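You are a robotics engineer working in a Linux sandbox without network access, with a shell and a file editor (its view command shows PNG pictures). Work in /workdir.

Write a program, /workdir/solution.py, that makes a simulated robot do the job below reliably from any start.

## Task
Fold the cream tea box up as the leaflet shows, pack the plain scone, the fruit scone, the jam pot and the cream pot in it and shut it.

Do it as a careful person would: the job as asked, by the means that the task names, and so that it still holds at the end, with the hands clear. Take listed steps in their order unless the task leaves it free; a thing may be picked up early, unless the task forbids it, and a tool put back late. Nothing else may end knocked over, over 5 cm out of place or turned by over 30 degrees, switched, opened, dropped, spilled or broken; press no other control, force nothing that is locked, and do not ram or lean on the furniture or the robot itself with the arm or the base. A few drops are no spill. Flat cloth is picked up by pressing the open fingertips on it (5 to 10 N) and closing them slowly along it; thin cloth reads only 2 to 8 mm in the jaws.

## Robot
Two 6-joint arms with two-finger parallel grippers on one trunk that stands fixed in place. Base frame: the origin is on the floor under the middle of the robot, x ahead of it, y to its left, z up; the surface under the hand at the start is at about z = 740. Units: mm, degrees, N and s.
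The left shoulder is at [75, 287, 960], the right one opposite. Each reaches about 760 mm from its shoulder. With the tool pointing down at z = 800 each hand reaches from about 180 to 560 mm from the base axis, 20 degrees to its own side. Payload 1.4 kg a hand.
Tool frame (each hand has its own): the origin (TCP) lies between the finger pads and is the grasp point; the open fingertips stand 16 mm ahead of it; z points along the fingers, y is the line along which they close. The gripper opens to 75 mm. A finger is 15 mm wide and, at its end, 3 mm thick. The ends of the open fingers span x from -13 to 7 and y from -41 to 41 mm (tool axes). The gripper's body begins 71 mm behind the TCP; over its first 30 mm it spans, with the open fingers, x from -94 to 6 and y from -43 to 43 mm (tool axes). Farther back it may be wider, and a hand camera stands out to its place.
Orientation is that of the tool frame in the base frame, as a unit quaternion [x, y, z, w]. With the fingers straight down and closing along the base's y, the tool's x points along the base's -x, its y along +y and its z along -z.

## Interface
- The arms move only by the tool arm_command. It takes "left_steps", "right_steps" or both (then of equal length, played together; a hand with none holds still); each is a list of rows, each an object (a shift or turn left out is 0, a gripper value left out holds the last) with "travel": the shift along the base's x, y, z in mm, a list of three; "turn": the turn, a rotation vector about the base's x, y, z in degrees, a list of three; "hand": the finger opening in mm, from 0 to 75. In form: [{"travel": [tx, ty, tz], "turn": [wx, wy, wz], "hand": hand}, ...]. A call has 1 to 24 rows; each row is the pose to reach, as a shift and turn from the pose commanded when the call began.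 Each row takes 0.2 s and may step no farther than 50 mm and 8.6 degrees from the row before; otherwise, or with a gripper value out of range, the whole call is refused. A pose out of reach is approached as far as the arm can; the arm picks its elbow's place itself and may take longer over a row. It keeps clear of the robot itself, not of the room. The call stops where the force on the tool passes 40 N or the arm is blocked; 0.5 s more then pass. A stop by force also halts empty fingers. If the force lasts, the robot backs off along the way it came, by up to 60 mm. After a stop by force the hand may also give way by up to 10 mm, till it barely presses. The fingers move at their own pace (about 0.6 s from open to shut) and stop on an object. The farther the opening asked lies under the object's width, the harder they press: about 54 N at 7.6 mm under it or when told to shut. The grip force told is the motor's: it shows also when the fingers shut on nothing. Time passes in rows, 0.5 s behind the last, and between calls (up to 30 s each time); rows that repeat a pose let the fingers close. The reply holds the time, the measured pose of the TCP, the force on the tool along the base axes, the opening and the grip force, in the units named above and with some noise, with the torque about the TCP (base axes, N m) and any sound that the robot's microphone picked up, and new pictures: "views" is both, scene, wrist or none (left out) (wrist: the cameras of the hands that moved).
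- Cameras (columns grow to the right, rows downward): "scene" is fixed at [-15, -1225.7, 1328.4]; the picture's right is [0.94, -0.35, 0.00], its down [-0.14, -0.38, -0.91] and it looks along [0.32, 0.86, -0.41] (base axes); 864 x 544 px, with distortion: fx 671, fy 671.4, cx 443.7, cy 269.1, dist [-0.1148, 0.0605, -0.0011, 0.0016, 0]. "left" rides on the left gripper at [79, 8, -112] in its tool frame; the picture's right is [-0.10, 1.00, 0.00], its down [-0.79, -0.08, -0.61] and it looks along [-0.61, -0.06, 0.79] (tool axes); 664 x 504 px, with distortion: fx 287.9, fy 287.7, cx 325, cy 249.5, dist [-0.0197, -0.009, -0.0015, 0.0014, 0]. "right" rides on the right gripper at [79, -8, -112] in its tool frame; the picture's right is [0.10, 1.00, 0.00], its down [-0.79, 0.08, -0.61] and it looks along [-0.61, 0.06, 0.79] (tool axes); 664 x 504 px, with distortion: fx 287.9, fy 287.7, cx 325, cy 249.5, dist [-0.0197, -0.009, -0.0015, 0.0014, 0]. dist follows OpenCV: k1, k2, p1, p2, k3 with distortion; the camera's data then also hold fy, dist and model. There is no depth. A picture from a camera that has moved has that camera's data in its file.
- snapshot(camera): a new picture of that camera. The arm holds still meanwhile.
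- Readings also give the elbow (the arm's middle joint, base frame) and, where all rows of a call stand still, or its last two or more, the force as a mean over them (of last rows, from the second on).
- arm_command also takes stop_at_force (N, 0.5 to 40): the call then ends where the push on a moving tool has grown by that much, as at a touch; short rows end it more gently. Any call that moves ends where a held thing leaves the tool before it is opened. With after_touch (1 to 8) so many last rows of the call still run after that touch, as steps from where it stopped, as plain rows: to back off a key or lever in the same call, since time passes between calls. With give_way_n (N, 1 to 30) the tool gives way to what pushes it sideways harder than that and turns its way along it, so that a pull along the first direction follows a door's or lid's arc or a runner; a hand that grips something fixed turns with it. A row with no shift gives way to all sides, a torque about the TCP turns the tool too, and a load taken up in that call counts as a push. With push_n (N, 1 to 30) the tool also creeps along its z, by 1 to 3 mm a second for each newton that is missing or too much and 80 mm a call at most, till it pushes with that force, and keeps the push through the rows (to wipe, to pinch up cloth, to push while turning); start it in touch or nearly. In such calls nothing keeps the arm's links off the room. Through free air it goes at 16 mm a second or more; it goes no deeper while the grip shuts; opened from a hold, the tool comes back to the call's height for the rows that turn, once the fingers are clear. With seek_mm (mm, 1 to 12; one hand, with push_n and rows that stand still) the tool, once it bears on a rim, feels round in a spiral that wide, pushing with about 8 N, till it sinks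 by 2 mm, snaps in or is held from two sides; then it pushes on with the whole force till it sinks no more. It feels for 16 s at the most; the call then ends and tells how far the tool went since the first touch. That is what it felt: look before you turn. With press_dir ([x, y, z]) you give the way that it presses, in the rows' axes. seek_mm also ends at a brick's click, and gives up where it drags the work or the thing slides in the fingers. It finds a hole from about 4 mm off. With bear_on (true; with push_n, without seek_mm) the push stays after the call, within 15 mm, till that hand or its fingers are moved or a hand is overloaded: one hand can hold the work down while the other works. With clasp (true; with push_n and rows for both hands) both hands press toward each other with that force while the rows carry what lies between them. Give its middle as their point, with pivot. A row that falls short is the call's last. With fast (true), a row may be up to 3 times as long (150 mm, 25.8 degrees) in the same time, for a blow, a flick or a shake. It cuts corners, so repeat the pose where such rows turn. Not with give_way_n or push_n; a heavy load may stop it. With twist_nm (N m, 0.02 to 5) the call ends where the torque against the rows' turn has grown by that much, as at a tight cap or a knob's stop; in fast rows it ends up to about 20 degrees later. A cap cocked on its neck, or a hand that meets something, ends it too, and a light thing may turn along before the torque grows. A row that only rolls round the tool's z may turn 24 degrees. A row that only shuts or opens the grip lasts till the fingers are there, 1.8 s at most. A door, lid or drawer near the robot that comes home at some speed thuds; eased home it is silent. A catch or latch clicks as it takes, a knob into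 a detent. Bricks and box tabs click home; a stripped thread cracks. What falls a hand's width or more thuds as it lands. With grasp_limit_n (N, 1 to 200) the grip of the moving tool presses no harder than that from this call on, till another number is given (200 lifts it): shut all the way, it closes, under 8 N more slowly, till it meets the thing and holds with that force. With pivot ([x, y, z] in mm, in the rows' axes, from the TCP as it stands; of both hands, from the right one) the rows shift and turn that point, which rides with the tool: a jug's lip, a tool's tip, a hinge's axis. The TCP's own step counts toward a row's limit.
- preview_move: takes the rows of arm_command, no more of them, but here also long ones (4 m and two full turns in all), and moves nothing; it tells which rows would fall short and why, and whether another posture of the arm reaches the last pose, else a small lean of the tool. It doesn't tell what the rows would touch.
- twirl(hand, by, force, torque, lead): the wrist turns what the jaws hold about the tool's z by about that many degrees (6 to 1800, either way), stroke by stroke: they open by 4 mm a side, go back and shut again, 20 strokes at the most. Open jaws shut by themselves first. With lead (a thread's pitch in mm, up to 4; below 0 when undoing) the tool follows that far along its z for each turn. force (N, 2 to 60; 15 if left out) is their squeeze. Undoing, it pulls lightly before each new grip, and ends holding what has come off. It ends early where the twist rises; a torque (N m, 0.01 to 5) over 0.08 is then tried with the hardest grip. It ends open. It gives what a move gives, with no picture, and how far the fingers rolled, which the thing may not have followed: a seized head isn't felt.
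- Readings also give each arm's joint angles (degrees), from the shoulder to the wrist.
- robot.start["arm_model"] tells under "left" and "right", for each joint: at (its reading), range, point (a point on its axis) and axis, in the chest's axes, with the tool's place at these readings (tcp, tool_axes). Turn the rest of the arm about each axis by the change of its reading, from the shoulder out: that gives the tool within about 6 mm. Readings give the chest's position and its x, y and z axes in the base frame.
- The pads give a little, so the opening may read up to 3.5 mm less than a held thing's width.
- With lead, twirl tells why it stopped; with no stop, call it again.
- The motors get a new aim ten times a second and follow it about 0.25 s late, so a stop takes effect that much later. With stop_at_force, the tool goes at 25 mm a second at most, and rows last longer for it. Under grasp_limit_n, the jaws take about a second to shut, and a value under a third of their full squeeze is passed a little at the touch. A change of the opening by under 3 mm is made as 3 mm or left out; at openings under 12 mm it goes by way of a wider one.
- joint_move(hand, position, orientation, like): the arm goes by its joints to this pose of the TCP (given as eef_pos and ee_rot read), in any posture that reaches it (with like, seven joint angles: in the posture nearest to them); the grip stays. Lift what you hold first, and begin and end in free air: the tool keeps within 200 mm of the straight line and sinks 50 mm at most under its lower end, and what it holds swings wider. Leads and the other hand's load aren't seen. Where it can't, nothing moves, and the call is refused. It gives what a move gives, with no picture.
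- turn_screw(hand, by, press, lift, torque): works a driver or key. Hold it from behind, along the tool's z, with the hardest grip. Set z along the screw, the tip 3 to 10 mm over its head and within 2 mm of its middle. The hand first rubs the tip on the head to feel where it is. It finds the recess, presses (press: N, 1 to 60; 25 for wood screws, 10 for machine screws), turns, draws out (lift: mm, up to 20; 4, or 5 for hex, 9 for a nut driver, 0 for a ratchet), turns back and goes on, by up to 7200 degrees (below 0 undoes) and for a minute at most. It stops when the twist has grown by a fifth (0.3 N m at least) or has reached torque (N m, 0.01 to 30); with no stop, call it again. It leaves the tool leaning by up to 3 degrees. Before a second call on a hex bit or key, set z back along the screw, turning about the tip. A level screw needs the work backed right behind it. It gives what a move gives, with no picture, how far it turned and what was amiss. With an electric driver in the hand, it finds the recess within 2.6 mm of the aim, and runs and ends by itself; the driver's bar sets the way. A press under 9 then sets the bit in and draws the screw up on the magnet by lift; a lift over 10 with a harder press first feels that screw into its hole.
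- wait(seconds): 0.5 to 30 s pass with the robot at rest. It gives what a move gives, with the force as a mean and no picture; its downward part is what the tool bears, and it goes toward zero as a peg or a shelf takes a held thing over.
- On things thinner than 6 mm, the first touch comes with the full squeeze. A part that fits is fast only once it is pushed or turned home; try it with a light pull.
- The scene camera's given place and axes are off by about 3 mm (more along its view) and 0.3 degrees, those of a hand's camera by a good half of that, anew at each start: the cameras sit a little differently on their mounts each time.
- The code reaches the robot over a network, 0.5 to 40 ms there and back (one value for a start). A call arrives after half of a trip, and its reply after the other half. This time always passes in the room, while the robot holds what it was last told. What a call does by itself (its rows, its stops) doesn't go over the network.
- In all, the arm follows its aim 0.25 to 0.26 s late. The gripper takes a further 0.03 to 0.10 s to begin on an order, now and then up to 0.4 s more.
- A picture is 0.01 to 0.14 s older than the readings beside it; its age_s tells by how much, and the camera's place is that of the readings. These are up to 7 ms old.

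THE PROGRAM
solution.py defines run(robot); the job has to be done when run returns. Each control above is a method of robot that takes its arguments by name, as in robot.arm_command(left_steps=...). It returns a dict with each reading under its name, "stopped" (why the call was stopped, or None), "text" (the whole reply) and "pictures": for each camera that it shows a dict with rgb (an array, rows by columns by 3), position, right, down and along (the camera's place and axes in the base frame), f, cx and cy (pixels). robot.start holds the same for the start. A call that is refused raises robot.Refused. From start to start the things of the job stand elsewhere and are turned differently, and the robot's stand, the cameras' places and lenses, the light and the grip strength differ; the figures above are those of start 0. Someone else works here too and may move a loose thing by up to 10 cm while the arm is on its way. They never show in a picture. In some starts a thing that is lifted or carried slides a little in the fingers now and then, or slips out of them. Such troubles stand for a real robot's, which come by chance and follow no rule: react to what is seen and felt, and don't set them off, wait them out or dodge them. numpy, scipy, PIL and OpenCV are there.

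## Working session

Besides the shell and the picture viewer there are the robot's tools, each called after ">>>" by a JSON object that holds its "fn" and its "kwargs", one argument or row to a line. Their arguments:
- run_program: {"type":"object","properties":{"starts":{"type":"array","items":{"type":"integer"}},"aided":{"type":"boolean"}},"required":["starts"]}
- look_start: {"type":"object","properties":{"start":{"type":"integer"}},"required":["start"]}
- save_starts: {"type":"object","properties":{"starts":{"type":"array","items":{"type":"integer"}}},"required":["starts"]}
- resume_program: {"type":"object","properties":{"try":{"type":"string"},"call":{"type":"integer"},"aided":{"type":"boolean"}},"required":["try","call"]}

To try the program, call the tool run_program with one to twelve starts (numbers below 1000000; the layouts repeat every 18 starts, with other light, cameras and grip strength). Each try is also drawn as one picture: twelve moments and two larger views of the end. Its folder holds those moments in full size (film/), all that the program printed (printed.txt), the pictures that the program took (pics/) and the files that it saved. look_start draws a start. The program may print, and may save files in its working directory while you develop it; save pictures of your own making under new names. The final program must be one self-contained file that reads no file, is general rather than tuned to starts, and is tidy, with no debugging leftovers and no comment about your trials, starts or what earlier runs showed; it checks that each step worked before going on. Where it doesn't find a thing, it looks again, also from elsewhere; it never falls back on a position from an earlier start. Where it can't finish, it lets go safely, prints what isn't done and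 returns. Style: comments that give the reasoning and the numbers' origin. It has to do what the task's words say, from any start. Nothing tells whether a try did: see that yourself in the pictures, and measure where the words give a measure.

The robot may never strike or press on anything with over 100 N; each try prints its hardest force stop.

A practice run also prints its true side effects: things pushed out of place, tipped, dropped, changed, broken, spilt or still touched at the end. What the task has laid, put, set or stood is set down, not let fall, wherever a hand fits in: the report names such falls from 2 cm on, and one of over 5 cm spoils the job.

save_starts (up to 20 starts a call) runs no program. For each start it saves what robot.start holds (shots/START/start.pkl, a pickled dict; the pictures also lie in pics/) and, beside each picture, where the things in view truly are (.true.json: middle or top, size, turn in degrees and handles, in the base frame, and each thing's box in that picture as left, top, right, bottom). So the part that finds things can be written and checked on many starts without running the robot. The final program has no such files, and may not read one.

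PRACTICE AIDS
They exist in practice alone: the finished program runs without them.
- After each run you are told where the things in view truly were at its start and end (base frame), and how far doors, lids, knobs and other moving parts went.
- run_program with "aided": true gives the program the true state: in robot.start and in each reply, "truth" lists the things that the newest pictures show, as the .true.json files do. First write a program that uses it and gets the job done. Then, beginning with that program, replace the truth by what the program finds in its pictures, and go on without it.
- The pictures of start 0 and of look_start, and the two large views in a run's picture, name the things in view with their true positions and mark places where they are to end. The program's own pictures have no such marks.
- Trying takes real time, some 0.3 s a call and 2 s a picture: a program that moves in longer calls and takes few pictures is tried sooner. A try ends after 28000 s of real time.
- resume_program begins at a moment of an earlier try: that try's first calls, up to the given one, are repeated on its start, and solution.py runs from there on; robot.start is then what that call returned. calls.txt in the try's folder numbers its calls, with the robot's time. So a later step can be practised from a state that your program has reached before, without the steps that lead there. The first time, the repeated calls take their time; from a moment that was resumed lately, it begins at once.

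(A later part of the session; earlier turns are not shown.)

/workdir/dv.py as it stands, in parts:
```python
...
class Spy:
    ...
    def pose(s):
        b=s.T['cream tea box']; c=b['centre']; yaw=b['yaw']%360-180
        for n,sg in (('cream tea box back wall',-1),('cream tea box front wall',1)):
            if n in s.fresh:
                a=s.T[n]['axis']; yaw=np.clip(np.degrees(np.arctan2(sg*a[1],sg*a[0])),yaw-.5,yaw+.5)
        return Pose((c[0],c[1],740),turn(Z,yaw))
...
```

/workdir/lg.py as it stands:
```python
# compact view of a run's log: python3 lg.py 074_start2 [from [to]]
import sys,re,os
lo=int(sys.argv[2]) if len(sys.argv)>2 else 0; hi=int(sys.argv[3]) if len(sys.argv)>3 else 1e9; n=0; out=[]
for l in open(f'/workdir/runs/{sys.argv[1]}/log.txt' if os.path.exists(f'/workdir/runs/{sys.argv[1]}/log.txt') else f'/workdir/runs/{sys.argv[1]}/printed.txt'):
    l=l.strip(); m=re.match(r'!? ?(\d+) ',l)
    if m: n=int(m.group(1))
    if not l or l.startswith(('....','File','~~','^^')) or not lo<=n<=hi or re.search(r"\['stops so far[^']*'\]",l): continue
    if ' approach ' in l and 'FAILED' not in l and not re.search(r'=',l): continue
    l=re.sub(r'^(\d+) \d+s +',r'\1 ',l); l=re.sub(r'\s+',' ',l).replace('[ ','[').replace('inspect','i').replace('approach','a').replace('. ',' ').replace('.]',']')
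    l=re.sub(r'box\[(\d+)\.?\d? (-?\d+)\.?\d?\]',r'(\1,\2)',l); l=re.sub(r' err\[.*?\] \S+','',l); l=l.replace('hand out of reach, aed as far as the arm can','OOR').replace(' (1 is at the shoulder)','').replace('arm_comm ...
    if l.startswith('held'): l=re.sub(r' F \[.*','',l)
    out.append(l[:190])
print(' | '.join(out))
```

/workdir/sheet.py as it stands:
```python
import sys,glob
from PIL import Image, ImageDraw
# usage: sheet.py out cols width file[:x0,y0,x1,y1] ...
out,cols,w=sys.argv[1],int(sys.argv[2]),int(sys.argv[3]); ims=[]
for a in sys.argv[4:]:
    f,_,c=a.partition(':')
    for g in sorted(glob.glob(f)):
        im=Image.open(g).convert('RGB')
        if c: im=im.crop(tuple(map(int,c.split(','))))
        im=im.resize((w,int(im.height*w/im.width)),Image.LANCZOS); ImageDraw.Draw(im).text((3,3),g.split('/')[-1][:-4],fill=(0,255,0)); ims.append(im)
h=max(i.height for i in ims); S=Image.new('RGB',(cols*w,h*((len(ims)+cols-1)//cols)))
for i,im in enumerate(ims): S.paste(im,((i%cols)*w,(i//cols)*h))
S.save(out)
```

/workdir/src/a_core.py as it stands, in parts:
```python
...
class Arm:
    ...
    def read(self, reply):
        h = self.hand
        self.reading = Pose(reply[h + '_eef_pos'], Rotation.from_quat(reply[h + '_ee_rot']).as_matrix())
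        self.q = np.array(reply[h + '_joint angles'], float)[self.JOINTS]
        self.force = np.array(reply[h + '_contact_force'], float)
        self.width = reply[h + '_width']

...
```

>>> {"fn": "run_program", "kwargs": {
  "starts": [110,115,113,112,123,116],
  "aided": true
}}

```text
start 110: the program ran to its end; ended at 371 s after 313 calls; force stops 7, the hardest at 45 N; side effects: none; picture: runs/081_start110/film.png
truly, at the start (base frame, mm): cream tea box middle [458.0, 111.0, 741.0], turned 142.0 degrees; plain scone middle [541.0, 491.0, 760.0], turned 151.0 degrees; cream tea box inside top [457.0, 109.0, 743.0], turned 142.0 degrees; fruit scone middle [620.0, 447.0, 760.0], turned -169.0 degrees; jam pot middle [561.0, -283.0, 760.0], turned 177.0 degrees; cream pot middle [555.0, -373.0, 759.0], turned 177.0 degrees; cream tea box right side middle [374.0, 175.0, 741.0], turned to 0.0 degrees (shut 90.0, open 0.0); cream tea box right front ear middle [443.0, 264.0, 741.0], turned to 0.0 degrees (shut 90.0, open 0.0); cream tea box right back ear middle [307.0, 88.0, 741.0], turned to 0.0 degrees (shut 90.0, open 0.0); cream tea box front wall middle [525.0, 198.0, 741.0], turned to -0.0 degrees (shut 90.0, open 0.0); cream tea box wall top middle [541.0, 218.0, 741.0], turned to -0.0 degrees (shut 90.0, open 0.0); cream tea box back wall middle [390.0, 23.0, 741.0], turned to -0.0 degrees (shut 90.0, open 0.0); cream tea box inner wall middle [556.0, 237.0, 741.0], turned to 0.0 degrees (shut 90.0, open 0.0); cream tea box right lid wing middle [247.0, -4.0, 741.0], turned to 0.0 degrees (shut 90.0, open 0.0); cream tea box left side middle [541.0, 46.0, 741.0], turned to 0.0 degrees (shut 90.0, open 0.0); cream tea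 box lid middle [325.0, -60.0, 741.0], turned to -0.0 degrees (shut 90.0, open 0.0)
truly, at the end (base frame, mm): cream tea box middle [428.0, 70.0, 741.0], turned 175.0 degrees; plain scone middle [541.0, 491.0, 760.0], turned 151.0 degrees; cream tea box inside top [427.0, 69.0, 743.0], turned 175.0 degrees; fruit scone middle [620.0, 447.0, 760.0], turned -169.0 degrees; jam pot middle [561.0, -283.0, 760.0], turned 177.0 degrees; cream pot middle [555.0, -373.0, 759.0], turned 177.0 degrees; cream tea box left front ear middle [527.0, 175.0, 763.0], turned to -9.3 degrees (shut 90.0, open 0.0); cream tea box back wall middle [418.0, -40.0, 742.0], turned to 0.0 degrees (shut 90.0, open 0.0); cream tea box right back ear middle [325.0, -30.0, 762.0], turned to -14.4 degrees (shut 90.0, open 0.0); cream tea box left back ear middle [508.0, -47.0, 763.0], turned to -12.2 degrees (shut 90.0, open 0.0); cream tea box right side middle [341.0, 78.0, 763.0], turned to 81.3 degrees (shut 90.0, open 0.0); cream tea box left side middle [513.0, 63.0, 763.0], turned to 86.6 degrees (shut 90.0, open 0.0); cream tea box wall top middle [439.0, 206.0, 742.0], turned to -0.0 degrees (shut 90.0, open 0.0); cream tea box inner wall middle [441.0, 230.0, 742.0], turned to -0.0 degrees (shut 90.0, open 0.0); cream tea box front wall middle [437.0, 181.0, 742.0], turned to 0.2 degrees (shut 90.0, open 0.0); cream tea box lid middle [409.0, -145.0, 742.0], turned to -0.0 degrees (shut 90.0, open 0.0)
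truly, parts that move: cream tea box right side turns from 90 (shut) to 0 (open) degrees: 0 at the start, -8.8 to 147.2 on the way, 81.3 at the end; cream tea box right front ear turns from 90 (shut) to 0 (open) degrees: 0 at the start, -30.9 to 138.4 on the way, 81.6 at the end; cream tea box right back ear turns from 90 (shut) to 0 (open) degrees: 0 at the start, -30.9 to 3.1 on the way, -14.4 at the end; cream tea box front wall turns from 90 (shut) to 0 (open) degrees: -0 at the start, -0 to 2.9 on the way, 0.2 at the end; cream tea box wall top turns from 90 (shut) to 0 (open) degrees: -0 at the start, -0 to -0 on the way, -0 at the end; cream tea box back wall turns from 90 (shut) to 0 (open) degrees: -0 at the start, -0.1 to 14.7 on the way, 0 at the end; cream tea box inner wall turns from 90 (shut) to 0 (open) degrees: 0 at the start, 0 to 0 on the way, -0 at the end; cream tea box right lid wing turns from 90 (shut) to 0 (open) degrees: 0 at the start, 0 to 2.6 on the way, 1.4 at the end
FAILED Trouble('could not turn the front ears in')

start 115: the program ran to its end; ended at 78 s after 56 calls; force stops 0; side effects: none; picture: runs/081_start115/film.png
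truly, at the start (base frame, mm): cream tea box middle [340.0, 103.0, 741.0], turned 167.0 degrees; plain scone middle [405.0, 417.0, 760.0], turned -111.0 degrees; cream tea box inside top [340.0, 102.0, 743.0], turned 167.0 degrees; fruit scone middle [437.0, 501.0, 760.0], turned -71.0 degrees; jam pot middle [389.0, -357.0, 760.0], turned -66.0 degrees; cream pot middle [472.0, -321.0, 759.0], turned -66.0 degrees; cream tea box lid middle [290.0, -107.0, 741.0], turned to 0.0 degrees (shut 90.0, open 0.0); cream tea box left lid wing middle [383.0, -132.0, 741.0], turned to 0.0 degrees (shut 90.0, open 0.0); cream tea box back wall middle [314.0, -5.0, 741.0], turned to -0.0 degrees (shut 90.0, open 0.0); cream tea box lid flap middle [266.0, -205.0, 741.0], turned to 0.0 degrees (shut 90.0, open 0.0); cream tea box left back ear middle [417.0, -28.0, 741.0], turned to 0.0 degrees (shut 90.0, open 0.0); cream tea box right lid wing middle [196.0, -88.0, 741.0], turned to 0.0 degrees (shut 90.0, open 0.0); cream tea box front wall middle [366.0, 211.0, 741.0], turned to -0.0 degrees (shut 90.0, open 0.0); cream tea box wall top middle [372.0, 235.0, 741.0], turned to 0.0 degrees (shut 90.0, open 0.0); cream tea box inner wall middle [378.0, 259.0, 741.0], turned to 0.0 degrees (shut 90.0, open 0.0); cream tea box right front ear middle [264.0, 238.0, 741.0], turned to -0.0 degrees (shut 90.0, open 0.0)
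truly, at the end (base frame, mm): cream tea box middle [392.0, 57.0, 757.0], turned 174.0 degrees; plain scone middle [405.0, 417.0, 760.0], turned -111.0 degrees; cream tea box inside top [392.0, 56.0, 759.0], turned 174.0 degrees; fruit scone middle [437.0, 501.0, 760.0], turned -71.0 degrees; jam pot middle [389.0, -357.0, 760.0], turned -66.0 degrees; cream pot middle [472.0, -321.0, 759.0], turned -66.0 degrees; cream tea box right front ear middle [301.0, 181.0, 777.0], turned to 0.0 degrees (shut 90.0, open 0.0); cream tea box right side middle [289.0, 69.0, 778.0], turned to 1.4 degrees (shut 90.0, open 0.0); cream tea box right lid wing middle [275.0, -150.0, 782.0], turned to 0.3 degrees (shut 90.0, open 0.0); cream tea box lid middle [369.0, -157.0, 764.0], turned to 1.3 degrees (shut 90.0, open 0.0); cream tea box right back ear middle [277.0, -40.0, 778.0], turned to 0.2 degrees (shut 90.0, open 0.0); cream tea box back wall middle [380.0, -53.0, 758.0], turned to 2.0 degrees (shut 90.0, open 0.0); cream tea box front wall middle [404.0, 168.0, 758.0], turned to 2.1 degrees (shut 90.0, open 0.0); cream tea box wall top middle [407.0, 192.0, 759.0], turned to -0.0 degrees (shut 90.0, open 0.0); cream tea box lid flap middle [359.0, -258.0, 770.0], turned to 0.4 degrees (shut 90.0, open 0.0); cream tea box inner wall middle [410.0, 217.0, 760.0], turned to -0.0 degrees (shut 90.0, open 0.0)
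truly, parts that move: cream tea box lid turns from 90 (shut) to 0 (open) degrees: 0 at the start, 0 to 1.3 on the way, 1.3 at the end; cream tea box left lid wing turns from 90 (shut) to 0 (open) degrees: 0 at the start, 0 to 2.3 on the way, 2.3 at the end; cream tea box back wall turns from 90 (shut) to 0 (open) degrees: -0 at the start, -0 to 7.5 on the way, 2 at the end; cream tea box lid flap turns from 90 (shut) to 0 (open) degrees: 0 at the start, 0 to 0.4 on the way, 0.4 at the end; cream tea box left back ear turns from 90 (shut) to 0 (open) degrees: 0 at the start, 0 to 0.3 on the way, 0.3 at the end; cream tea box right lid wing turns from 90 (shut) to 0 (open) degrees: 0 at the start, 0 to 0.3 on the way, 0.3 at the end; cream tea box front wall turns from 90 (shut) to 0 (open) degrees: -0 at the start, -0 to 2.8 on the way, 2.1 at the end; cream tea box wall top turns from 90 (shut) to 0 (open) degrees: 0 at the start, 0 to 0 on the way, -0 at the end
FAILED Trouble('the box is not to be seen')

start 113: the program ran to its end; ended at 680 s after 422 calls; force stops 1, the hardest at 40 N; side effects: none; picture: runs/081_start113/film.png
truly, at the start (base frame, mm): cream tea box middle [485.0, -126.0, 741.0], turned -176.0 degrees; plain scone middle [474.0, 262.0, 760.0], turned 147.0 degrees; cream tea box inside top [485.0, -128.0, 743.0], turned -176.0 degrees; fruit scone middle [550.0, 213.0, 760.0], turned -173.0 degrees; jam pot middle [330.0, -477.0, 760.0], turned -113.0 degrees; cream pot middle [413.0, -512.0, 759.0], turned -113.0 degrees; cream tea box right back ear middle [387.0, -242.0, 741.0], turned to 0.0 degrees (shut 90.0, open 0.0); cream tea box right side middle [379.0, -133.0, 741.0], turned to 0.0 degrees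 (shut 90.0, open 0.0); cream tea box right lid wing middle [403.0, -351.0, 741.0], turned to 0.0 degrees (shut 90.0, open 0.0); cream tea box back wall middle [492.0, -237.0, 741.0], turned to -0.0 degrees (shut 90.0, open 0.0); scone tray middle [512.0, 237.0, 745.0], turned -123.0 degrees; cream tea box right front ear middle [372.0, -20.0, 741.0], turned to -0.0 degrees (shut 90.0, open 0.0); cream tea box lid middle [498.0, -342.0, 741.0], turned to 0.0 degrees (shut 90.0, open 0.0); cream tea box front wall middle [478.0, -15.0, 741.0], turned to -0.0 degrees (shut 90.0, open 0.0); preserves tray middle [372.0, -494.0, 745.0], turned -113.0 degrees; cream tea box left back ear middle [597.0, -229.0, 741.0], turned to 0.0 degrees (shut 90.0, open 0.0)
truly, at the end (base frame, mm): cream tea box middle [394.0, -26.0, 741.0], turned 178.0 degrees; plain scone middle [474.0, 262.0, 760.0], turned 147.0 degrees; cream tea box inside top [394.0, -28.0, 743.0], turned 178.0 degrees; fruit scone middle [550.0, 213.0, 760.0], turned -173.0 degrees; jam pot middle [330.0, -477.0, 760.0], turned -113.0 degrees; cream pot middle [413.0, -512.0, 759.0], turned -113.0 degrees; cream tea box right lid wing middle [306.0, -229.0, 801.0], turned to 89.4 degrees (shut 90.0, open 0.0); cream tea box lid flap middle [383.0, -318.0, 829.0], turned to 58.1 degrees (shut 90.0, open 0.0); cream tea box lid middle [386.0, -235.0, 784.0], turned to -1.1 degrees (shut 90.0, open 0.0); cream tea box right side middle [309.0, -23.0, 763.0], turned to 89.3 degrees (shut 90.0, open 0.0); cream tea box wall top middle [397.0, 60.0, 785.0], turned to 88.9 degrees (shut 90.0, open 0.0); cream tea box right front ear middle [340.0, 62.0, 763.0], turned to 89.5 degrees (shut 90.0, open 0.0); cream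 tea box inner wall middle [397.0, 56.0, 763.0], turned to 90.2 degrees (shut 90.0, open 0.0); cream tea box left lid wing middle [465.0, -235.0, 801.0], turned to 91.8 degrees (shut 90.0, open 0.0); cream tea box front wall middle [397.0, 63.0, 763.0], turned to 89.3 degrees (shut 90.0, open 0.0); cream tea box right back ear middle [331.0, -111.0, 763.0], turned to 87.7 degrees (shut 90.0, open 0.0)
truly, parts that move: cream tea box right back ear turns from 90 (shut) to 0 (open) degrees: 0 at the start, -25.9 to 148.5 on the way, 87.7 at the end; cream tea box right side turns from 90 (shut) to 0 (open) degrees: 0 at the start, -0.1 to 145.3 on the way, 89.3 at the end; cream tea box right lid wing turns from 90 (shut) to 0 (open) degrees: 0 at the start, -0.1 to 150.2 on the way, 89.4 at the end; cream tea box back wall turns from 90 (shut) to 0 (open) degrees: -0 at the start, -25.1 to 13.2 on the way, -5.1 at the end; cream tea box right front ear turns from 90 (shut) to 0 (open) degrees: -0 at the start, -25.9 to 136.5 on the way, 89.5 at the end; cream tea box lid turns from 90 (shut) to 0 (open) degrees: 0 at the start, -8.6 to 12.5 on the way, -1.1 at the end; cream tea box front wall turns from 90 (shut) to 0 (open) degrees: -0 at the start, -0.1 to 90.1 on the way, 89.3 at the end; cream tea box left back ear turns from 90 (shut) to 0 (open) degrees: 0 at the start, -28 to 158.9 on the way, 94.1 at the end
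FAILED Trouble('could not raise the back wall')

start 112: the program ran to its end; ended at 511 s after 347 calls; force stops 0; side effects: none; picture: runs/081_start112/film.png
truly, at the start (base frame, mm): cream tea box middle [501.0, -10.0, 741.0], turned 169.0 degrees; plain scone middle [432.0, 343.0, 760.0], turned 156.0 degrees; cream tea box inside top [501.0, -12.0, 743.0], turned 169.0 degrees; fruit scone middle [514.0, 307.0, 760.0], turned -164.0 degrees; jam pot middle [502.0, -493.0, 760.0], turned -45.0 degrees; cream pot middle [565.0, -429.0, 759.0], turned -45.0 degrees; cream tea box right side middle [398.0, 9.0, 741.0], turned to 0.0 degrees (shut 90.0, open 0.0); cream tea box right front ear middle [419.0, 120.0, 741.0], turned to -0.0 degrees (shut 90.0, open 0.0); preserves tray middle [533.0, -461.0, 745.0], turned -45.0 degrees; cream tea box right back ear middle [377.0, -99.0, 741.0], turned to 0.0 degrees (shut 90.0, open 0.0); cream tea box lid flap middle [442.0, -322.0, 741.0], turned to 0.0 degrees (shut 90.0, open 0.0); cream tea box front wall middle [522.0, 98.0, 741.0], turned to -0.0 degrees (shut 90.0, open 0.0); cream tea box wall top middle [527.0, 123.0, 741.0], turned to 0.0 degrees (shut 90.0, open 0.0); cream tea box inner wall middle [531.0, 147.0, 741.0], turned to 0.0 degrees (shut 90.0, open 0.0); cream tea box back wall middle [481.0, -119.0, 741.0], turned to -0.0 degrees (shut 90.0, open 0.0); cream tea box right lid wing middle [366.0, -208.0, 741.0], turned to 0.0 degrees (shut 90.0, open 0.0)
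truly, at the end (base frame, mm): cream tea box middle [406.0, 22.0, 742.0], turned -178.0 degrees; plain scone middle [432.0, 343.0, 760.0], turned 156.0 degrees; cream tea box inside top [406.0, 20.0, 743.0], turned -178.0 degrees; fruit scone middle [514.0, 307.0, 760.0], turned -164.0 degrees; jam pot middle [502.0, -493.0, 760.0], turned -45.0 degrees; cream pot middle [565.0, -429.0, 759.0], turned -45.0 degrees; cream tea box wall top middle [403.0, 108.0, 785.0], turned to 89.2 degrees (shut 90.0, open 0.0); cream tea box right front ear middle [346.0, 106.0, 763.0], turned to 89.5 degrees (shut 90.0, open 0.0); cream tea box right side middle [322.0, 20.0, 763.0], turned to 89.0 degrees (shut 90.0, open 0.0); cream tea box inner wall middle [403.0, 104.0, 763.0], turned to 89.8 degrees (shut 90.0, open 0.0); cream tea box front wall middle [403.0, 112.0, 763.0], turned to 89.3 degrees (shut 90.0, open 0.0); cream tea box lid middle [413.0, -194.0, 741.0], turned to 0.1 degrees (shut 90.0, open 0.0); cream tea box right lid wing middle [317.0, -200.0, 742.0], turned to 1.1 degrees (shut 90.0, open 0.0); cream tea box right back ear middle [325.0, -90.0, 763.0], turned to -0.5 degrees (shut 90.0, open 0.0); cream tea box left side middle [490.0, 25.0, 763.0], turned to 89.1 degrees (shut 90.0, open 0.0); cream tea box back wall middle [409.0, -89.0, 742.0], turned to -0.1 degrees (shut 90.0, open 0.0)
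truly, parts that move: cream tea box right side turns from 90 (shut) to 0 (open) degrees: 0 at the start, -0.2 to 140.3 on the way, 89 at the end; cream tea box right front ear turns from 90 (shut) to 0 (open) degrees: -0 at the start, -12.4 to 136.3 on the way, 89.5 at the end; cream tea box right back ear turns from 90 (shut) to 0 (open) degrees: 0 at the start, -12.4 to 3.9 on the way, -0.5 at the end; cream tea box lid flap turns from 90 (shut) to 0 (open) degrees: 0 at the start, 0 to 0.4 on the way, 0.4 at the end; cream tea box front wall turns from 90 (shut) to 0 (open) degrees: -0 at the start, -0.1 to 90.6 on the way, 89.3 at the end; cream tea box wall top turns from 90 (shut) to 0 (open) degrees: 0 at the start, 0 to 97.5 on the way, 89.2 at the end; cream tea box inner wall turns from 90 (shut) to 0 (open) degrees: 0 at the start, 0 to 110.1 on the way, 89.8 at the end; cream tea box back wall turns from 90 (shut) to 0 (open) degrees: -0 at the start, -1.6 to 11.4 on the way, -0.1 at the end
FAILED Trouble('could not turn the back ears in')

start 123: the program ran to its end; ended at 967 s after 615 calls; force stops 0; side effects: none; picture: runs/081_start123/film.png
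truly, at the start (base frame, mm): cream tea box middle [349.0, 75.0, 741.0], turned -160.0 degrees; plain scone middle [282.0, 422.0, 760.0], turned 167.0 degrees; cream tea box inside top [350.0, 74.0, 743.0], turned -160.0 degrees; fruit scone middle [370.0, 402.0, 760.0], turned -153.0 degrees; jam pot middle [317.0, -351.0, 760.0], turned -123.0 degrees; cream pot middle [392.0, -400.0, 759.0], turned -123.0 degrees; cream tea box front wall middle [312.0, 180.0, 741.0], turned to -0.0 degrees (shut 90.0, open 0.0); cream tea box wall top middle [304.0, 203.0, 741.0], turned to 0.0 degrees (shut 90.0, open 0.0); cream tea box left front ear middle [411.0, 217.0, 741.0], turned to -0.0 degrees (shut 90.0, open 0.0); cream tea box inner wall middle [296.0, 226.0, 741.0], turned to 0.0 degrees (shut 90.0, open 0.0); cream tea box left side middle [449.0, 111.0, 741.0], turned to 0.0 degrees (shut 90.0, open 0.0); cream tea box right front ear middle [212.0, 146.0, 741.0], turned to -0.0 degrees (shut 90.0, open 0.0); cream tea box right back ear middle [287.0, -64.0, 741.0], turned to 0.0 degrees (shut 90.0, open 0.0); cream tea box right side middle [250.0, 40.0, 741.0], turned to 0.0 degrees (shut 90.0, open 0.0); cream tea box right lid wing middle [333.0, -163.0, 741.0], turned to 0.0 degrees (shut 90.0, open 0.0); cream tea box back wall middle [387.0, -29.0, 741.0], turned to -0.0 degrees (shut 90.0, open 0.0)
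truly, at the end (base frame, mm): cream tea box inside top [397.0, 51.0, 743.0], turned 179.0 degrees; cream tea box wall top middle [398.0, 138.0, 785.0], turned to 88.2 degrees (shut 90.0, open 0.0); cream tea box right side middle [312.0, 53.0, 763.0], turned to 89.6 degrees (shut 90.0, open 0.0); cream tea box right lid wing middle [316.0, 48.0, 765.0], turned to 87.5 degrees (shut 90.0, open 0.0); cream tea box lid middle [397.0, 45.0, 781.0], turned to 95.0 degrees (shut 90.0, open 0.0); cream tea box inner wall middle [398.0, 134.0, 764.0], turned to 90.9 degrees (shut 90.0, open 0.0); cream tea box right back ear middle [336.0, -33.0, 763.0], turned to 89.3 degrees (shut 90.0, open 0.0); cream tea box front wall middle [398.0, 142.0, 763.0], turned to 89.3 degrees (shut 90.0, open 0.0); cream tea box lid flap middle [398.0, 130.0, 761.0], turned to 84.5 degrees (shut 90.0, open 0.0); cream tea box back wall middle [396.0, -38.0, 763.0], turned to 87.2 degrees (shut 90.0, open 0.0); cream tea box left side middle [481.0, 51.0, 763.0], turned to 90.0 degrees (shut 90.0, open 0.0); preserves tray middle [354.0, -376.0, 745.0], turned -123.0 degrees; scone tray middle [326.0, 412.0, 745.0], turned -103.0 degrees; box leaflet middle [674.0, 31.0, 873.0], turned -89.0 degrees
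truly, parts that move: cream tea box front wall turns from 90 (shut) to 0 (open) degrees: -0 at the start, -0 to 90.2 on the way, 89.3 at the end; cream tea box wall top turns from 90 (shut) to 0 (open) degrees: 0 at the start, 0 to 97.4 on the way, 88.2 at the end; cream tea box left front ear turns from 90 (shut) to 0 (open) degrees: -0 at the start, -31.9 to 144 on the way, 89.5 at the end; cream tea box inner wall turns from 90 (shut) to 0 (open) degrees: 0 at the start, 0 to 110.1 on the way, 90.9 at the end; cream tea box left side turns from 90 (shut) to 0 (open) degrees: 0 at the start, -0.1 to 147.5 on the way, 90 at the end; cream tea box right front ear turns from 90 (shut) to 0 (open) degrees: -0 at the start, -30.6 to 142 on the way, 89.5 at the end; cream tea box right back ear turns from 90 (shut) to 0 (open) degrees: 0 at the start, -30.5 to 148.9 on the way, 89.3 at the end; cream tea box right side turns from 90 (shut) to 0 (open) degrees: 0 at the start, -0.1 to 147.1 on the way, 89.6 at the end
done

start 116: the program ran to its end; ended at 330 s after 198 calls; force stops 0; side effects: none; picture: runs/081_start116/film.png
truly, at the start (base frame, mm): cream tea box middle [409.0, -40.0, 741.0], turned 176.0 degrees; plain scone middle [533.0, 341.0, 760.0], turned 171.0 degrees; cream tea box inside top [409.0, -42.0, 743.0], turned 176.0 degrees; fruit scone middle [622.0, 327.0, 760.0], turned -149.0 degrees; jam pot middle [615.0, -461.0, 760.0], turned 111.0 degrees; cream pot middle [531.0, -493.0, 759.0], turned 111.0 degrees; cream tea box lid flap middle [389.0, -357.0, 741.0], turned to 0.0 degrees (shut 90.0, open 0.0); cream tea box right lid wing middle [299.0, -253.0, 741.0], turned to 0.0 degrees (shut 90.0, open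 0.0); cream tea box lid middle [395.0, -256.0, 741.0], turned to -0.0 degrees (shut 90.0, open 0.0); cream tea box left lid wing middle [491.0, -265.0, 741.0], turned to 0.0 degrees (shut 90.0, open 0.0); scone tray middle [578.0, 334.0, 745.0], turned -99.0 degrees; preserves tray middle [573.0, -477.0, 745.0], turned 111.0 degrees; cream tea box right back ear middle [297.0, -143.0, 741.0], turned to 0.0 degrees (shut 90.0, open 0.0); cream tea box back wall middle [402.0, -151.0, 741.0], turned to -0.0 degrees (shut 90.0, open 0.0); cream tea box inner wall middle [420.0, 119.0, 741.0], turned to 0.0 degrees (shut 90.0, open 0.0); cream tea box right front ear middle [311.0, 79.0, 741.0], turned to -0.0 degrees (shut 90.0, open 0.0)
truly, at the end (base frame, mm): cream tea box middle [409.0, 2.0, 742.0], turned 175.0 degrees; plain scone middle [533.0, 341.0, 760.0], turned 171.0 degrees; cream tea box inside top [409.0, 0.0, 744.0], turned 175.0 degrees; fruit scone middle [622.0, 327.0, 760.0], turned -149.0 degrees; jam pot middle [615.0, -461.0, 760.0], turned 111.0 degrees; cream pot middle [531.0, -493.0, 759.0], turned 111.0 degrees; cream tea box right back ear middle [295.0, -99.0, 742.0], turned to 1.4 degrees (shut 90.0, open 0.0); cream tea box front wall middle [418.0, 113.0, 742.0], turned to -0.0 degrees (shut 90.0, open 0.0); cream tea box wall top middle [420.0, 137.0, 742.0], turned to -0.1 degrees (shut 90.0, open 0.0); cream tea box right front ear middle [313.0, 123.0, 742.0], turned to 0.4 degrees (shut 90.0, open 0.0); cream tea box inner wall middle [422.0, 162.0, 742.0], turned to 0.1 degrees (shut 90.0, open 0.0); cream tea box right lid wing middle [295.0, -208.0, 743.0], turned to 0.5 degrees (shut 90.0, open 0.0); cream tea box back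 wall middle [400.0, -108.0, 742.0], turned to -0.0 degrees (shut 90.0, open 0.0); cream tea box left front ear middle [509.0, 106.0, 763.0], turned to -12.9 degrees (shut 90.0, open 0.0); cream tea box right side middle [304.0, 11.0, 742.0], turned to -2.5 degrees (shut 90.0, open 0.0); cream tea box lid middle [391.0, -213.0, 742.0], turned to 0.0 degrees (shut 90.0, open 0.0)
truly, parts that move: cream tea box lid flap turns from 90 (shut) to 0 (open) degrees: 0 at the start, 0 to 0.1 on the way, 0.1 at the end; cream tea box right lid wing turns from 90 (shut) to 0 (open) degrees: 0 at the start, 0 to 0.6 on the way, 0.5 at the end; cream tea box lid turns from 90 (shut) to 0 (open) degrees: -0 at the start, -0.3 to 0.2 on the way, 0 at the end; cream tea box left lid wing turns from 90 (shut) to 0 (open) degrees: 0 at the start, 0 to 1.4 on the way, 1.4 at the end; cream tea box right back ear turns from 90 (shut) to 0 (open) degrees: 0 at the start, 0 to 2.3 on the way, 1.4 at the end; cream tea box back wall turns from 90 (shut) to 0 (open) degrees: -0 at the start, -0.7 to 10.9 on the way, -0 at the end; cream tea box inner wall turns from 90 (shut) to 0 (open) degrees: 0 at the start, 0 to 0.1 on the way, 0.1 at the end; cream tea box right front ear turns from 90 (shut) to 0 (open) degrees: -0 at the start, -0 to 0.4 on the way, 0.4 at the end
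FAILED Trouble('could not raise the near side')
```

```bash
cd /workdir; for s in 110 115 116; do echo "== $s"; python3 lg.py 081_start$s; done
```

```text
== 110
12 survey (442,114) -37.0 edge 285 [0.2 -1.2 2.8] [-0.1 -0.1 1.1] | 12 PEEL | 12 SLIDE [396 74] | 23 i [86 86] (410,81) -18.2 | 23 SLIDE [396 74] | 34 i [87 81] (406,74) -13.2 LW=3/0 | 34 SLIDE [396 74] | 45 i [88 80] (404,73) -10.5 | 45 SLIDE [396 74] | 56 i [88 79] (404,72) -9.3 | floor -6.3 | held LS=26 BW=8 | held LS=45 BW=15 | ! 81 preview_move ['right hand would fall short: row 2 (row 2: the arm would meet the other arm; short by 8.0 mm and 4.0 degrees; another posture of the arm reaches the last pose)'] | ! 82 preview_move ['right hand would fall short: row 3, 4 (row 3: the arm would meet the other arm; short by 50.0 mm and 37.0 degrees; another posture of the arm reaches the last pose)'] | 86 i [89 82] (404,71) -9.3 LS=15/17 LBE=4/0 LW=6/1 | 86 SWEEP left 43 15 146 4 | 86 SLIDE [396 74] | 90 a [80 75] (403,71) -9.5 LBE=1/0? | 97 i [85 79] (403,71) -8.5 | 97 SLIDE [396 74] | 101 a [79 72] (403,71) -8.6 LW=3/1 | 108 i [86 82] (403,72) -7.5 FL=3/0? | 108 SLIDE [396 74] | 119 i [87 78] (402,72) -6.8 | 119 SLIDE [396 74] | 130 i [89 76] (402,72) -6.3 | held LS=146 LFE=-28 LBE=-28 | 146 i [88 84] (401,72) -5.9 LS=87/87 LFE=-12/-12 LBE=-12/-12 | 146 TIP left 1 45 46 | 146 SLIDE [408 80] | 157 i [88 81] (404,75) -4.1 | held LS=98 | 176 i [88 90] (410,73) -4.6 | 176 TIP left 1 45 46 | held RS=43 BW=13 | 195 i [93 86] (412,72) -4.9 RS=19/17 | 195 SWEEP right 43 19 150 4 | 195 SLIDE [396 74] | 199 a [82 78] box[412.5 73 ] -4.9 RS=15/17 | 206 i [90 85] (412,71) -4.9 RS=19/17 | 206 SLIDE [396 74] | 210 a [81 78] (412,72) -4.9 RS=16/17 | 217 i [90 84] (411,72) -4.9 RS=20/17 | 217 SLIDE [396 74] | 221 a [81 81] (412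,72) -4.9 RS=15/17 | 228 i [91 86] (411,71) -4.8 RS=20/17 | 228 SLIDE [396 74] | 232 a [79 76] (411,72) -4.8 RS=15/17 | 239 i [90 85] (411,72) -4.8 RS=20/17 | 243 a [82 56] (411,72) -4.9 RS=16/17 | held RS=147 RFE=-31 RBE=-31 | 255 i [90 86] (412,73) -4.7 RS=87/87 RFE=-16/-14 RBE=-14/-14 | 255 EARS left [-1, 1] 142 | held RFE=138 | ! 267 ['stops so far: 1, the hardest at 40 N', 'stopped in row 9 (left hand): the force on the tool passed its limit at 40 N (the readings are from after the stop); the commanded pose is now | turn the front ears in: stopped in row 9 (left hand): the force on the tool passed its limit at 40 N (the readings are from after the stop); the commanded pose is now the measured one | ! 270 ['stops so far: 2, the hardest at 40 N', 'stopped in row 3 (left hand): the force on the tool passed its limit at 40 N (the readings are from after the stop); the commanded pose is now | ! 271 preview_move ["left hand would fall short: row 1 (row 1: the arm can't take that pose from this posture; short by 22.0 mm and 0.0 degrees; another posture of the arm reaches the last p | ! 272 preview_move ["left hand would fall short: row 1 (row 1: the arm can't take that pose from this posture; short by 22.0 mm and 0.0 degrees; another posture of the arm reaches the last p | ! 273 preview_move ["left hand would fall short: row 1 (row 1: the arm can't take that pose from this posture; short by 22.0 mm and 0.0 degrees; another posture of the arm reaches the last p | ! 274 preview_move ["left hand would fall short: row 1 (row 1: the arm can't take that pose from this posture; short by 22.0 mm and 0.0 degrees; another posture of the arm reaches the last p | ! 275 preview_move ["left hand would fall short: row 1 (row 1: the arm can't take that pose from this posture; short by 22.0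 mm and 0.0 degrees; another posture of the arm reaches the last p | ! 276 preview_move ["left hand would fall short: row 1 (row 1: the arm can't take that pose from this posture; short by 22.0 mm and 0.0 degrees; another posture of the arm reaches the last p | ! 277 preview_move ["left hand would fall short: row 1 (row 1: the arm can't take that pose from this posture; short by 22.0 mm and 0.0 degrees; another posture of the arm reaches the last p | ! 278 preview_move ["left hand would fall short: row 1 (row 1: the arm can't take that pose from this posture; short by 22.0 mm and 0.0 degrees; another posture of the arm reaches the last p | 281 i [17 2 73] (428,79) -5.0 RS=82/81 RFE=-5/82? LFE=88/-9 | OVERRIDE LFE | 281 EARS left [-1, 1] 146 | 281 SLIDE [396 74] | ! 283 ['stops so far: 3, the hardest at 40 N', 'stopped in row 3 (left hand): the force on the tool passed its limit at 40 N (the readings are from after the stop); the commanded pose is now | turn the front ears in: stopped in row 3 (left hand): the force on the tool passed its limit at 40 N (the readings are from after the stop); the commanded pose is now the measured one | ! 286 ['stops so far: 4, the hardest at 45 N', 'stopped in row 3 (left hand): the force on the tool passed its limit at 45 N (the readings are from after the stop); the commanded pose is now | ! 287 preview_move ["left hand would fall short: row 1 (row 1: the arm can't take that pose from this posture; short by 12.0 mm and 0.0 degrees; another posture of the arm reaches the last p | ! 288 preview_move ["left hand would fall short: row 1 (row 1: the arm can't take that pose from this posture; short by 12.0 mm and 0.0 degrees; another posture of the arm reaches the last p | ! 289 preview_move ["left hand would fall short: row 1 (row 1: the arm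 can't take that pose from this posture; short by 12.0 mm and 0.0 degrees; another posture of the arm reaches the last p | ! 290 preview_move ["left hand would fall short: row 1 (row 1: the arm can't take that pose from this posture; short by 12.0 mm and 0.0 degrees; another posture of the arm reaches the last p | ! 291 preview_move ["left hand would fall short: row 1 (row 1: the arm can't take that pose from this posture; short by 12.0 mm and 0.0 degrees; another posture of the arm reaches the last p | ! 292 preview_move ["left hand would fall short: row 1 (row 1: the arm can't take that pose from this posture; short by 12.0 mm and 0.0 degrees; another posture of the arm reaches the last p | ! 293 preview_move ["left hand would fall short: row 1 (row 1: the arm can't take that pose from this posture; short by 12.0 mm and 0.0 degrees; another posture of the arm reaches the last p | ! 294 preview_move ["left hand would fall short: row 1 (row 1: the arm can't take that pose from this posture; short by 12.0 mm and 0.0 degrees; another posture of the arm reaches the last p | 297 i [50 3 77] (429,76) -4.7 LFE=-11/-9 LBE=-7/-12 | 297 EARS left [-1, 1] 150 | 297 SLIDE [396 74] | ! 299 ['stops so far: 5, the hardest at 45 N', 'stopped in row 3 (left hand): the force on the tool passed its limit at 40 N (the readings are from after the stop); the commanded pose is now | turn the front ears in: stopped in row 3 (left hand): the force on the tool passed its limit at 40 N (the readings are from after the stop); the commanded pose is now the measured one | ! 301 ['stops so far: 6, the hardest at 45 N', 'stopped in row 3 (left hand): the force on the tool passed its limit at 40 N (the readings are from after the stop); the commanded pose is now | ! 302 ['stops so far: 7, the hardest at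 45 N', 'stopped in row 2 (left hand): the force on the tool passed its limit at 40 N (the readings are from after the stop); the commanded pose is now | ! 303 preview_move ['left hand would fall short: row 1 (row 1: joint 4 at its end; short by 13.0 mm and 0.0 degrees; another posture of the arm reaches the last pose)'] | ! 304 preview_move ['left hand would fall short: row 1 (row 1: joint 4 at its end; short by 13.0 mm and 0.0 degrees; another posture of the arm reaches the last pose)'] | ! 305 preview_move ['left hand would fall short: row 1 (row 1: joint 4 at its end; short by 13.0 mm and 0.0 degrees; another posture of the arm reaches the last pose)'] | ! 306 preview_move ['left hand would fall short: row 1 (row 1: joint 4 at its end; short by 13.0 mm and 0.0 degrees; another posture of the arm reaches the last pose)'] | ! 307 preview_move ['left hand would fall short: row 1 (row 1: joint 4 at its end; short by 13.0 mm and 0.0 degrees; another posture of the arm reaches the last pose)'] | ! 308 preview_move ['left hand would fall short: row 1 (row 1: joint 4 at its end; short by 13.0 mm and 0.0 degrees; another posture of the arm reaches the last pose)'] | ! 309 preview_move ['left hand would fall short: row 1 (row 1: joint 4 at its end; short by 13.0 mm and 0.0 degrees; another posture of the arm reaches the last pose)'] | ! 310 preview_move ['left hand would fall short: row 1 (row 1: joint 4 at its end; short by 13.0 mm and 0.0 degrees; another posture of the arm reaches the last pose)'] | 313 i [47 1 76] box[425.9 74 ] -4.8 LBE=-7/-12 LW=1/1? | Traceback (most recent call last): | d.trust=9; whole(d) | self.fold_ears('left', 'front', (-1, 1), 142) | self.work(f'turn the {end} ears in', lambda: not out(), act, *names.values(), tries=3) | raise Trouble(f'could not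 {what}') | <run_path>.Trouble: could not turn the front ears in
== 115
12 survey (330,104) -13.1 edge 0 [0.6 0.9 -2.8] [-1.3 2.3 -0.8] | 12 PEEL | 12 SLIDE [392 50] | 23 i [74 80] (379,58) -6.1 | floor -1.1 | held LS=26 BW=8 | held RS=5 LS=45 | 49 i FAILED [8 14] (378,57) -6.1 LS=15/12? | 53 i FAILED [4 4] (378,57) -6.1 | 56 i FAILED [6 6 3] (378,57) -6.1 | Traceback (most recent call last): | d.trust=9; whole(d) | self.work(f'raise the {name}', lambda: self.angles[name] > 82, act, name, *ears, tries=7) | self.i(*creases) | raise Trouble('the box is not to be seen') | <run_path>.Trouble: the box is not to be seen
== 116
12 survey (403,-44) -5.0 edge 0 [-0.2 1.8 -0.2] [-3.4 1.3 1.3] | 12 PEEL | 12 SLIDE [396 26] | 23 i [87 78] (396,7) -1.7 | floor 0.1 | held LS=27 BW=8 | held LS=46 BW=11 | 49 i [89 87] (399,5) -1.3 LS=15/17 LFE=3/1? LBE=3/0 LW=3/1 | 49 SWEEP left 43 15 146 4 | held LS=147 LFE=-28 LBE=-28 | 65 i [88 87] (399,4) -1.0 LS=87/87 LFE=-13/-13 LBE=-12/-13 | 65 TIP left 1 45 46 | held LS=94 | 84 i [87 85] (399,5) -1.6 | 84 TIP left 1 45 46 | 88 a [80 73] (398,6) -1.6 LBE=-15/-13? | held | 103 i [87 82] (399,5) -2.2 LBE=-12/-13? | 103 TIP left 1 45 46 | held LS=94 | 122 i [88 86] (399,4) -2.9 | 122 TIP left 1 45 46 | 126 a [75 75] (399,5) -3.0 LBE=-15/-13? | held LS=94 | 141 i [90 89] (399,2) -3.6 LBE=-12/-13? RW=-3/1 | 141 TIP left 1 45 46 | 145 a [77 71] (399,2) -3.6 LBE=-15/-13? | held LS=95 | 160 i [90 89] (401,1) -4.3 LBE=-12/-13? FL=3/0? | 160 TIP left 1 45 46 | 164 a [76 69] (401,1) -4.4 LBE=-16/-13? | held LS=96 | 179 i [90 89] (401,-2) -5.3 LBE=-12/-13? | 179 TIP left 1 45 46 | 183 a [77 74] (401,-1) -5.4 LBE=-16/-13? | held LS=96 | 198 i [89 93] (404,-4) -6.1 RS=-3/-2 RFE=3/0 LBE=-12/-13? | Traceback (most recent call last): | d.trust=9; whole(d) | self.work(f'raise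 the {name}', lambda: self.angles[name] > 82, act, name, *ears, tries=7) | raise Trouble(f'could not {what}') | <run_path>.Trouble: could not raise the near side
```

```bash
cd /workdir; python3 - <<'E'
s=open('lg.py').read()
s=s.replace("    if l.startswith('held')","""    l=re.sub(r"'stops so far[^']*', ",'',l); l=re.sub(r' \\(the readings are.*| ?; the commanded pose.*|; another posture.*','',l); l=l.replace('the force on the tool passed its limit at','FORCE').replace('preview_move','pv').replace(' hand would fall short','').replace('the arm would meet the other arm','OTHER').replace("the arm can't take that pose from this posture",'POSTURE'); l=re.sub(r'\\(row \\d+: ','(',l); l=l.replace('short by ','')
    if out and l.startswith('!') and re.sub(r'^! \\d+','',l)==re.sub(r'^! \\d+','',out[-1]): continue
    if l.startswith(('Traceback','self.','raise ','d.')): continue
    if l.startswith('held')""")
open('lg.py','w').write(s)
E
python3 lg.py 081_start113 | cut -c1-700; echo; python3 lg.py 081_start113 340; echo; python3 lg.py 081_start112 | cut -c1-2500; echo;  python3 lg.py 081_start112 290
```

```text
12 survey (481,-118) 4.8 edge 249 [-1.5 -0.1 2.1] [1.3 0.3 -0.7] | 12 PEEL | 12 SLIDE [400 8] | ! 17 ['stopped in row 22 (right hand): FORCE 40 N | ! 21 pv ['left: row 3, 4 (joint 4 at its end; 6.0 mm and 1.0 degrees; no clear posture reaches the last pose from here; it does with the tool turne | ! 22 pv ['left: row 5, 6 (joint 4 at its end; 8.0 mm and 0.0 degrees; no clear posture reaches the last pose from here; it does with the tool turne | ! 23 pv ['left: row 5, 6 (joint 4 at its end; 7.0 mm and 0.0 degrees; no clear posture reaches the last pose from here; it does with the tool turne | ! 25 pv ['left: row 3, 4 (joint 4 at its end; 38.0 mm and 1.0 degrees; no clear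 posture reaches the la

343 i [53 57] (390,-22) -2.0 BW=1/6~ LID=-2/2 FL=17/18? | 343 SWEEP right 34 17 94 | 347 a [56 54] (389,-23) -2.0 BW=2/-6 LID=-3/2 FL=15/18 | held BW=-5 LID=4 FL=100 | 359 i [63 61] (390,-23) -1.9 BW=1/1~ LID=-2/4 FL=58/58 | 359 LIFT_LID | 363 a [64 66] (390,-23) -2.0 LID=-1/4 | held BW=58~ | 378 i [71 73] (390,-25) -2.1 BW=22/20~ LID=-2/-1 | 378 RAISE_WALL | ! 379 pv ['right: row 3 (joint 4 at its end; 14.0 mm and 5.0 degrees | ! 380 pv ['right: row 4, 5 (joint 4 at its end; 14.0 mm and 5.0 degrees | ! 381 pv ['right: row 4, 5 (joint 4 at its end; 35.0 mm and 13.0 degrees | ! 382 pv ['right: row 4, 5 (joint 4 at its end; 57.0 mm and 22.0 degrees | 389 i [69 71] (391,-24) -2.0 | 389 RAISE_WALL | ! 390 pv ['right: row 3 (joint 4 at its end; 14.0 mm and 5.0 degrees | ! 391 pv ['right: row 4, 5 (joint 4 at its end; 14.0 mm and 5.0 degrees | ! 392 pv ['right: row 4, 5 (joint 4 at its end; 35.0 mm and 13.0 degrees | ! 393 pv ['right: row 4, 5, 6 (joint 4 at its end; 57.0 mm and 22.0 degrees | 400 i [73 71] (391,-24) -2.0 | 400 RAISE_WALL | ! 401 pv ['right: row 3 (joint 4 at its end; 14.0 mm and 5.0 degrees | ! 402 pv ['right: row 4, 5 (joint 4 at its end; 14.0 mm and 5.0 degrees | ! 403 pv ['right: row 4, 5 (joint 4 at its end; 35.0 mm and 13.0 degrees | ! 404 pv ['right: row 4, 5, 6 (joint 4 at its end; 57.0 mm and 22.0 degrees | 411 i [72 71] (390,-24) -2.0 | 411 RAISE_WALL | ! 412 pv ['right: row 3 (joint 4 at its end; 13.0 mm and 5.0 degrees | ! 413 pv ['right: row 4, 5 (joint 4 at its end; 13.0 mm and 5.0 degrees | ! 414 pv ['right: row 4, 5 (joint 4 at its end; 35.0 mm and 13.0 degrees | ! 415 pv ['right: row 4, 5 (joint 4 at its end; 57.0 mm and 22.0 degrees | 422 i [73 71] (391,-24) -1.9 | <run_path>.Trouble: could not raise the back wall

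12 survey (510,-6) -10.4 edge 312 [-1.7 1 3.3] [-1.1 -0.5 1.2] | 12 PEEL | 12 SLIDE [396 26] | 24 i [80 88] (428,20) -5.5 | 24 SLIDE [396 26] | 35 i [80 86] (417,21) -4.3 | floor -6.8 | held LS=26 BW=7 | held LS=44 BW=11 | 63 i [87 88] (418,21) -4.0 LS=15/16 LBE=3/0 LW=5/1 | 63 SWEEP left 43 15 146 4 | 67 a [78 87] (416,22) -4.0 LW=-2/1? | held LS=148 LFE=-33 LBE=-33 | 79 i [89 83] (417,21) -3.4 LS=88/88 LFE=-16/-15 LBE=-14/-15 | 79 TIP left 1 45 46 | 79 SLIDE [432 26] | 83 a [75 74] (417,21) -3.5 LW=2/1 | 90 i [89 84] (425,24) -2.0 | held RS=16 LS=95 | 109 i [91 88] box[426.1 23 ] -1.8 RS=7/5 | 109 SWEEP right 43 7 150 4 | 109 SLIDE [396 26] | 113 a [83 78] (426,22) -1.7 RS=2/5 | 120 i [86 85] (414,23) -1.5 | held | 136 i [89 90] (417,22) -0.1 RS=5/3 FL=3/0? | 136 TIP left 1 45 46 | 136 SLIDE [432 26] | 147 i [87 81] (425,24) 0.3 | held RS=20 LS=95 BW=6 | 166 i [92 91] (426,22) 0.7 RS=10/9 | 166 SWEEP right 43 10 150 4 | 166 SLIDE [396 26] | 170 a [87 78] (427,22) 0.7 RS=3/9 | 177 i [86 87] (412,23) 0.7 RS=12/9 LW=4/1? | 181 a [74 80] (412,23) 0.6 RS=7/9 | held RS=140 RFE=-12 RBE=-12 | 193 i [92 89] (417,24) 2.3 RS=84/83 FL=7/0? | 193 EARS left [-1, 1] 142 | 197 a [67 79] (416,23) 2.2 FL=2/0? | held RFE=136 | held LS=79 RFE=80 LFE=144 | 213 i [89 85] (416,22) 2.1 RS=79/78 LS=80/79? RFE=81/80 LFE=86/85 | 213 TIP right -1 -62 33 | held RS=88 FW=33 | 232 i [89 81] (414,24) 2.3 RS=84/83 FW=11/11 FL=5/0? | 232 NUDGE 1 0 | 236 a [60 71] (415,22) 2.1 LBE=-17/-15 FL=3/0? | 246 i [88 88] (415,23) 2.3 LS=89/88? LBE=-14/-15 | 246 NUDGE -1 0 | 260 i [87 89] (414,25) 2.3 FL=6/0? | 260 NUDGE -1 3 | 264 a [76 71] (414,24) 2.4 FL=2/0? | 274 i [88 87] (414,25) 2.4 RW=-3/1 | 274 ROLL 11 2 | ! 292 ['heard: click, click'] | 301 i [87 87] (415,24) 2.3 RS=89/89 RFE=81/90 LFE=86/90 FW=91/89 WT=83/81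 IW=107/98 | 301 SEAT | 305 a [88 85] (415,24) 2.1 RFE=85/90 IW=106/98 FL=5/0? | 313 i [89 88] (413,24) 2.2 RFE=90/90 LFE=90/90 WT=88/89 IW=91/90 | 313 EARS right [1, -1] 146 | ! 314 pv ["right: row 3, 4 (POSTURE; 3.0 mm and 1.0 degrees; no clear posture reaches the last pose from here; it does with the tool | ! 316 ["right OOR: row 18 (POSTURE; 3.0 mm and 0.0 degrees)"] | turn the back ears in: the right hand could not get there | ! 319 ['right OOR: row 3 (joint 4 at its end; 12.0 mm and 0.0 degrees)'] | 325 i [87 88] (413,24) 2.1 FL=3/0? | 325 EARS right [1, -1] 150 | ! 326 pv ["right: row 3, 4 (POSTURE; 4.0 mm and 1.0 degrees; no clear posture reaches the last pose from here; it d

! 292 ['heard: click, click'] | 301 i [87 87] (415,24) 2.3 RS=89/89 RFE=81/90 LFE=86/90 FW=91/89 WT=83/81 IW=107/98 | 301 SEAT | 305 a [88 85] (415,24) 2.1 RFE=85/90 IW=106/98 FL=5/0? | 313 i [89 88] (413,24) 2.2 RFE=90/90 LFE=90/90 WT=88/89 IW=91/90 | 313 EARS right [1, -1] 146 | ! 314 pv ["right: row 3, 4 (POSTURE; 3.0 mm and 1.0 degrees; no clear posture reaches the last pose from here; it does with the tool | ! 316 ["right OOR: row 18 (POSTURE; 3.0 mm and 0.0 degrees)"] | turn the back ears in: the right hand could not get there | ! 319 ['right OOR: row 3 (joint 4 at its end; 12.0 mm and 0.0 degrees)'] | 325 i [87 88] (413,24) 2.1 FL=3/0? | 325 EARS right [1, -1] 150 | ! 326 pv ["right: row 3, 4 (POSTURE; 4.0 mm and 1.0 degrees; no clear posture reaches the last pose from here; it does with the tool | ! 327 pv ["right: row 5 (POSTURE; 4.0 mm and 0.0 degrees; no clear posture reaches the last pose from here; it does with the tool tu | ! 328 pv ["right: row 5 (POSTURE; 3.0 mm and 0.0 degrees; no clear posture reaches the last pose from here; it does with the tool tu | ! 329 pv ["right: row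 5 (POSTURE; 4.0 mm and 0.0 degrees; no clear posture reaches the last pose from here; it does with the tool tu | turn the back ears in: no way for the arms | 336 i [85 86] (413,25) 2.2 | 336 EARS right [1, -1] 154 | ! 338 ["right OOR: row 13 (POSTURE; 4.0 mm and 1.0 degrees)"] | turn the back ears in: the right hand could not get there | ! 341 ['right OOR: row 3 (joint 4 at its end; 11.0 mm and 0.0 degrees)'] | 347 i [86 86] (413,25) 2.2 | <run_path>.Trouble: could not turn the back ears in
```

```bash
cd /workdir; python3 sheet.py /tmp/s.png 3 520 'runs/081_start115/film/*0[3-9]*.png' 2>&1 | tail -1; ls runs/081_start115/film runs/081_start116/film runs/081_start110/film | tr '\n' ' '
```

```text
runs/081_start110/film: 00_0s.png 01_28s.png 02_48s.png 03_71s.png 04_97s.png 05_122s.png 06_149s.png 07_191s.png 08_242s.png 09_301s.png 10_357s.png 11_371s.png  runs/081_start115/film: 00_0s.png 01_7s.png 02_12s.png 03_30s.png 04_36s.png 05_41s.png 06_48s.png 07_54s.png 08_63s.png 09_74s.png 10_78s.png 11_78s.png  runs/081_start116/film: 00_0s.png 01_21s.png 02_39s.png 03_63s.png 04_82s.png 05_107s.png 06_131s.png 07_158s.png 08_190s.png 09_240s.png 10_288s.png 11_330s.png 
```

```bash
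cd /workdir; python3 sheet.py /tmp/s.png 3 520 'runs/081_start115/film/0[89]*.png:200,100,700,480' 'runs/081_start115/film/11*.png:200,100,700,480' 'runs/081_start110/film/09*.png:200,100,700,480' 'runs/081_start110/film/1[01]*.png:200,100,700,480' 'runs/081_start116/film/0[5-7]*.png:200,100,700,480'
```

```text
(no output)
```

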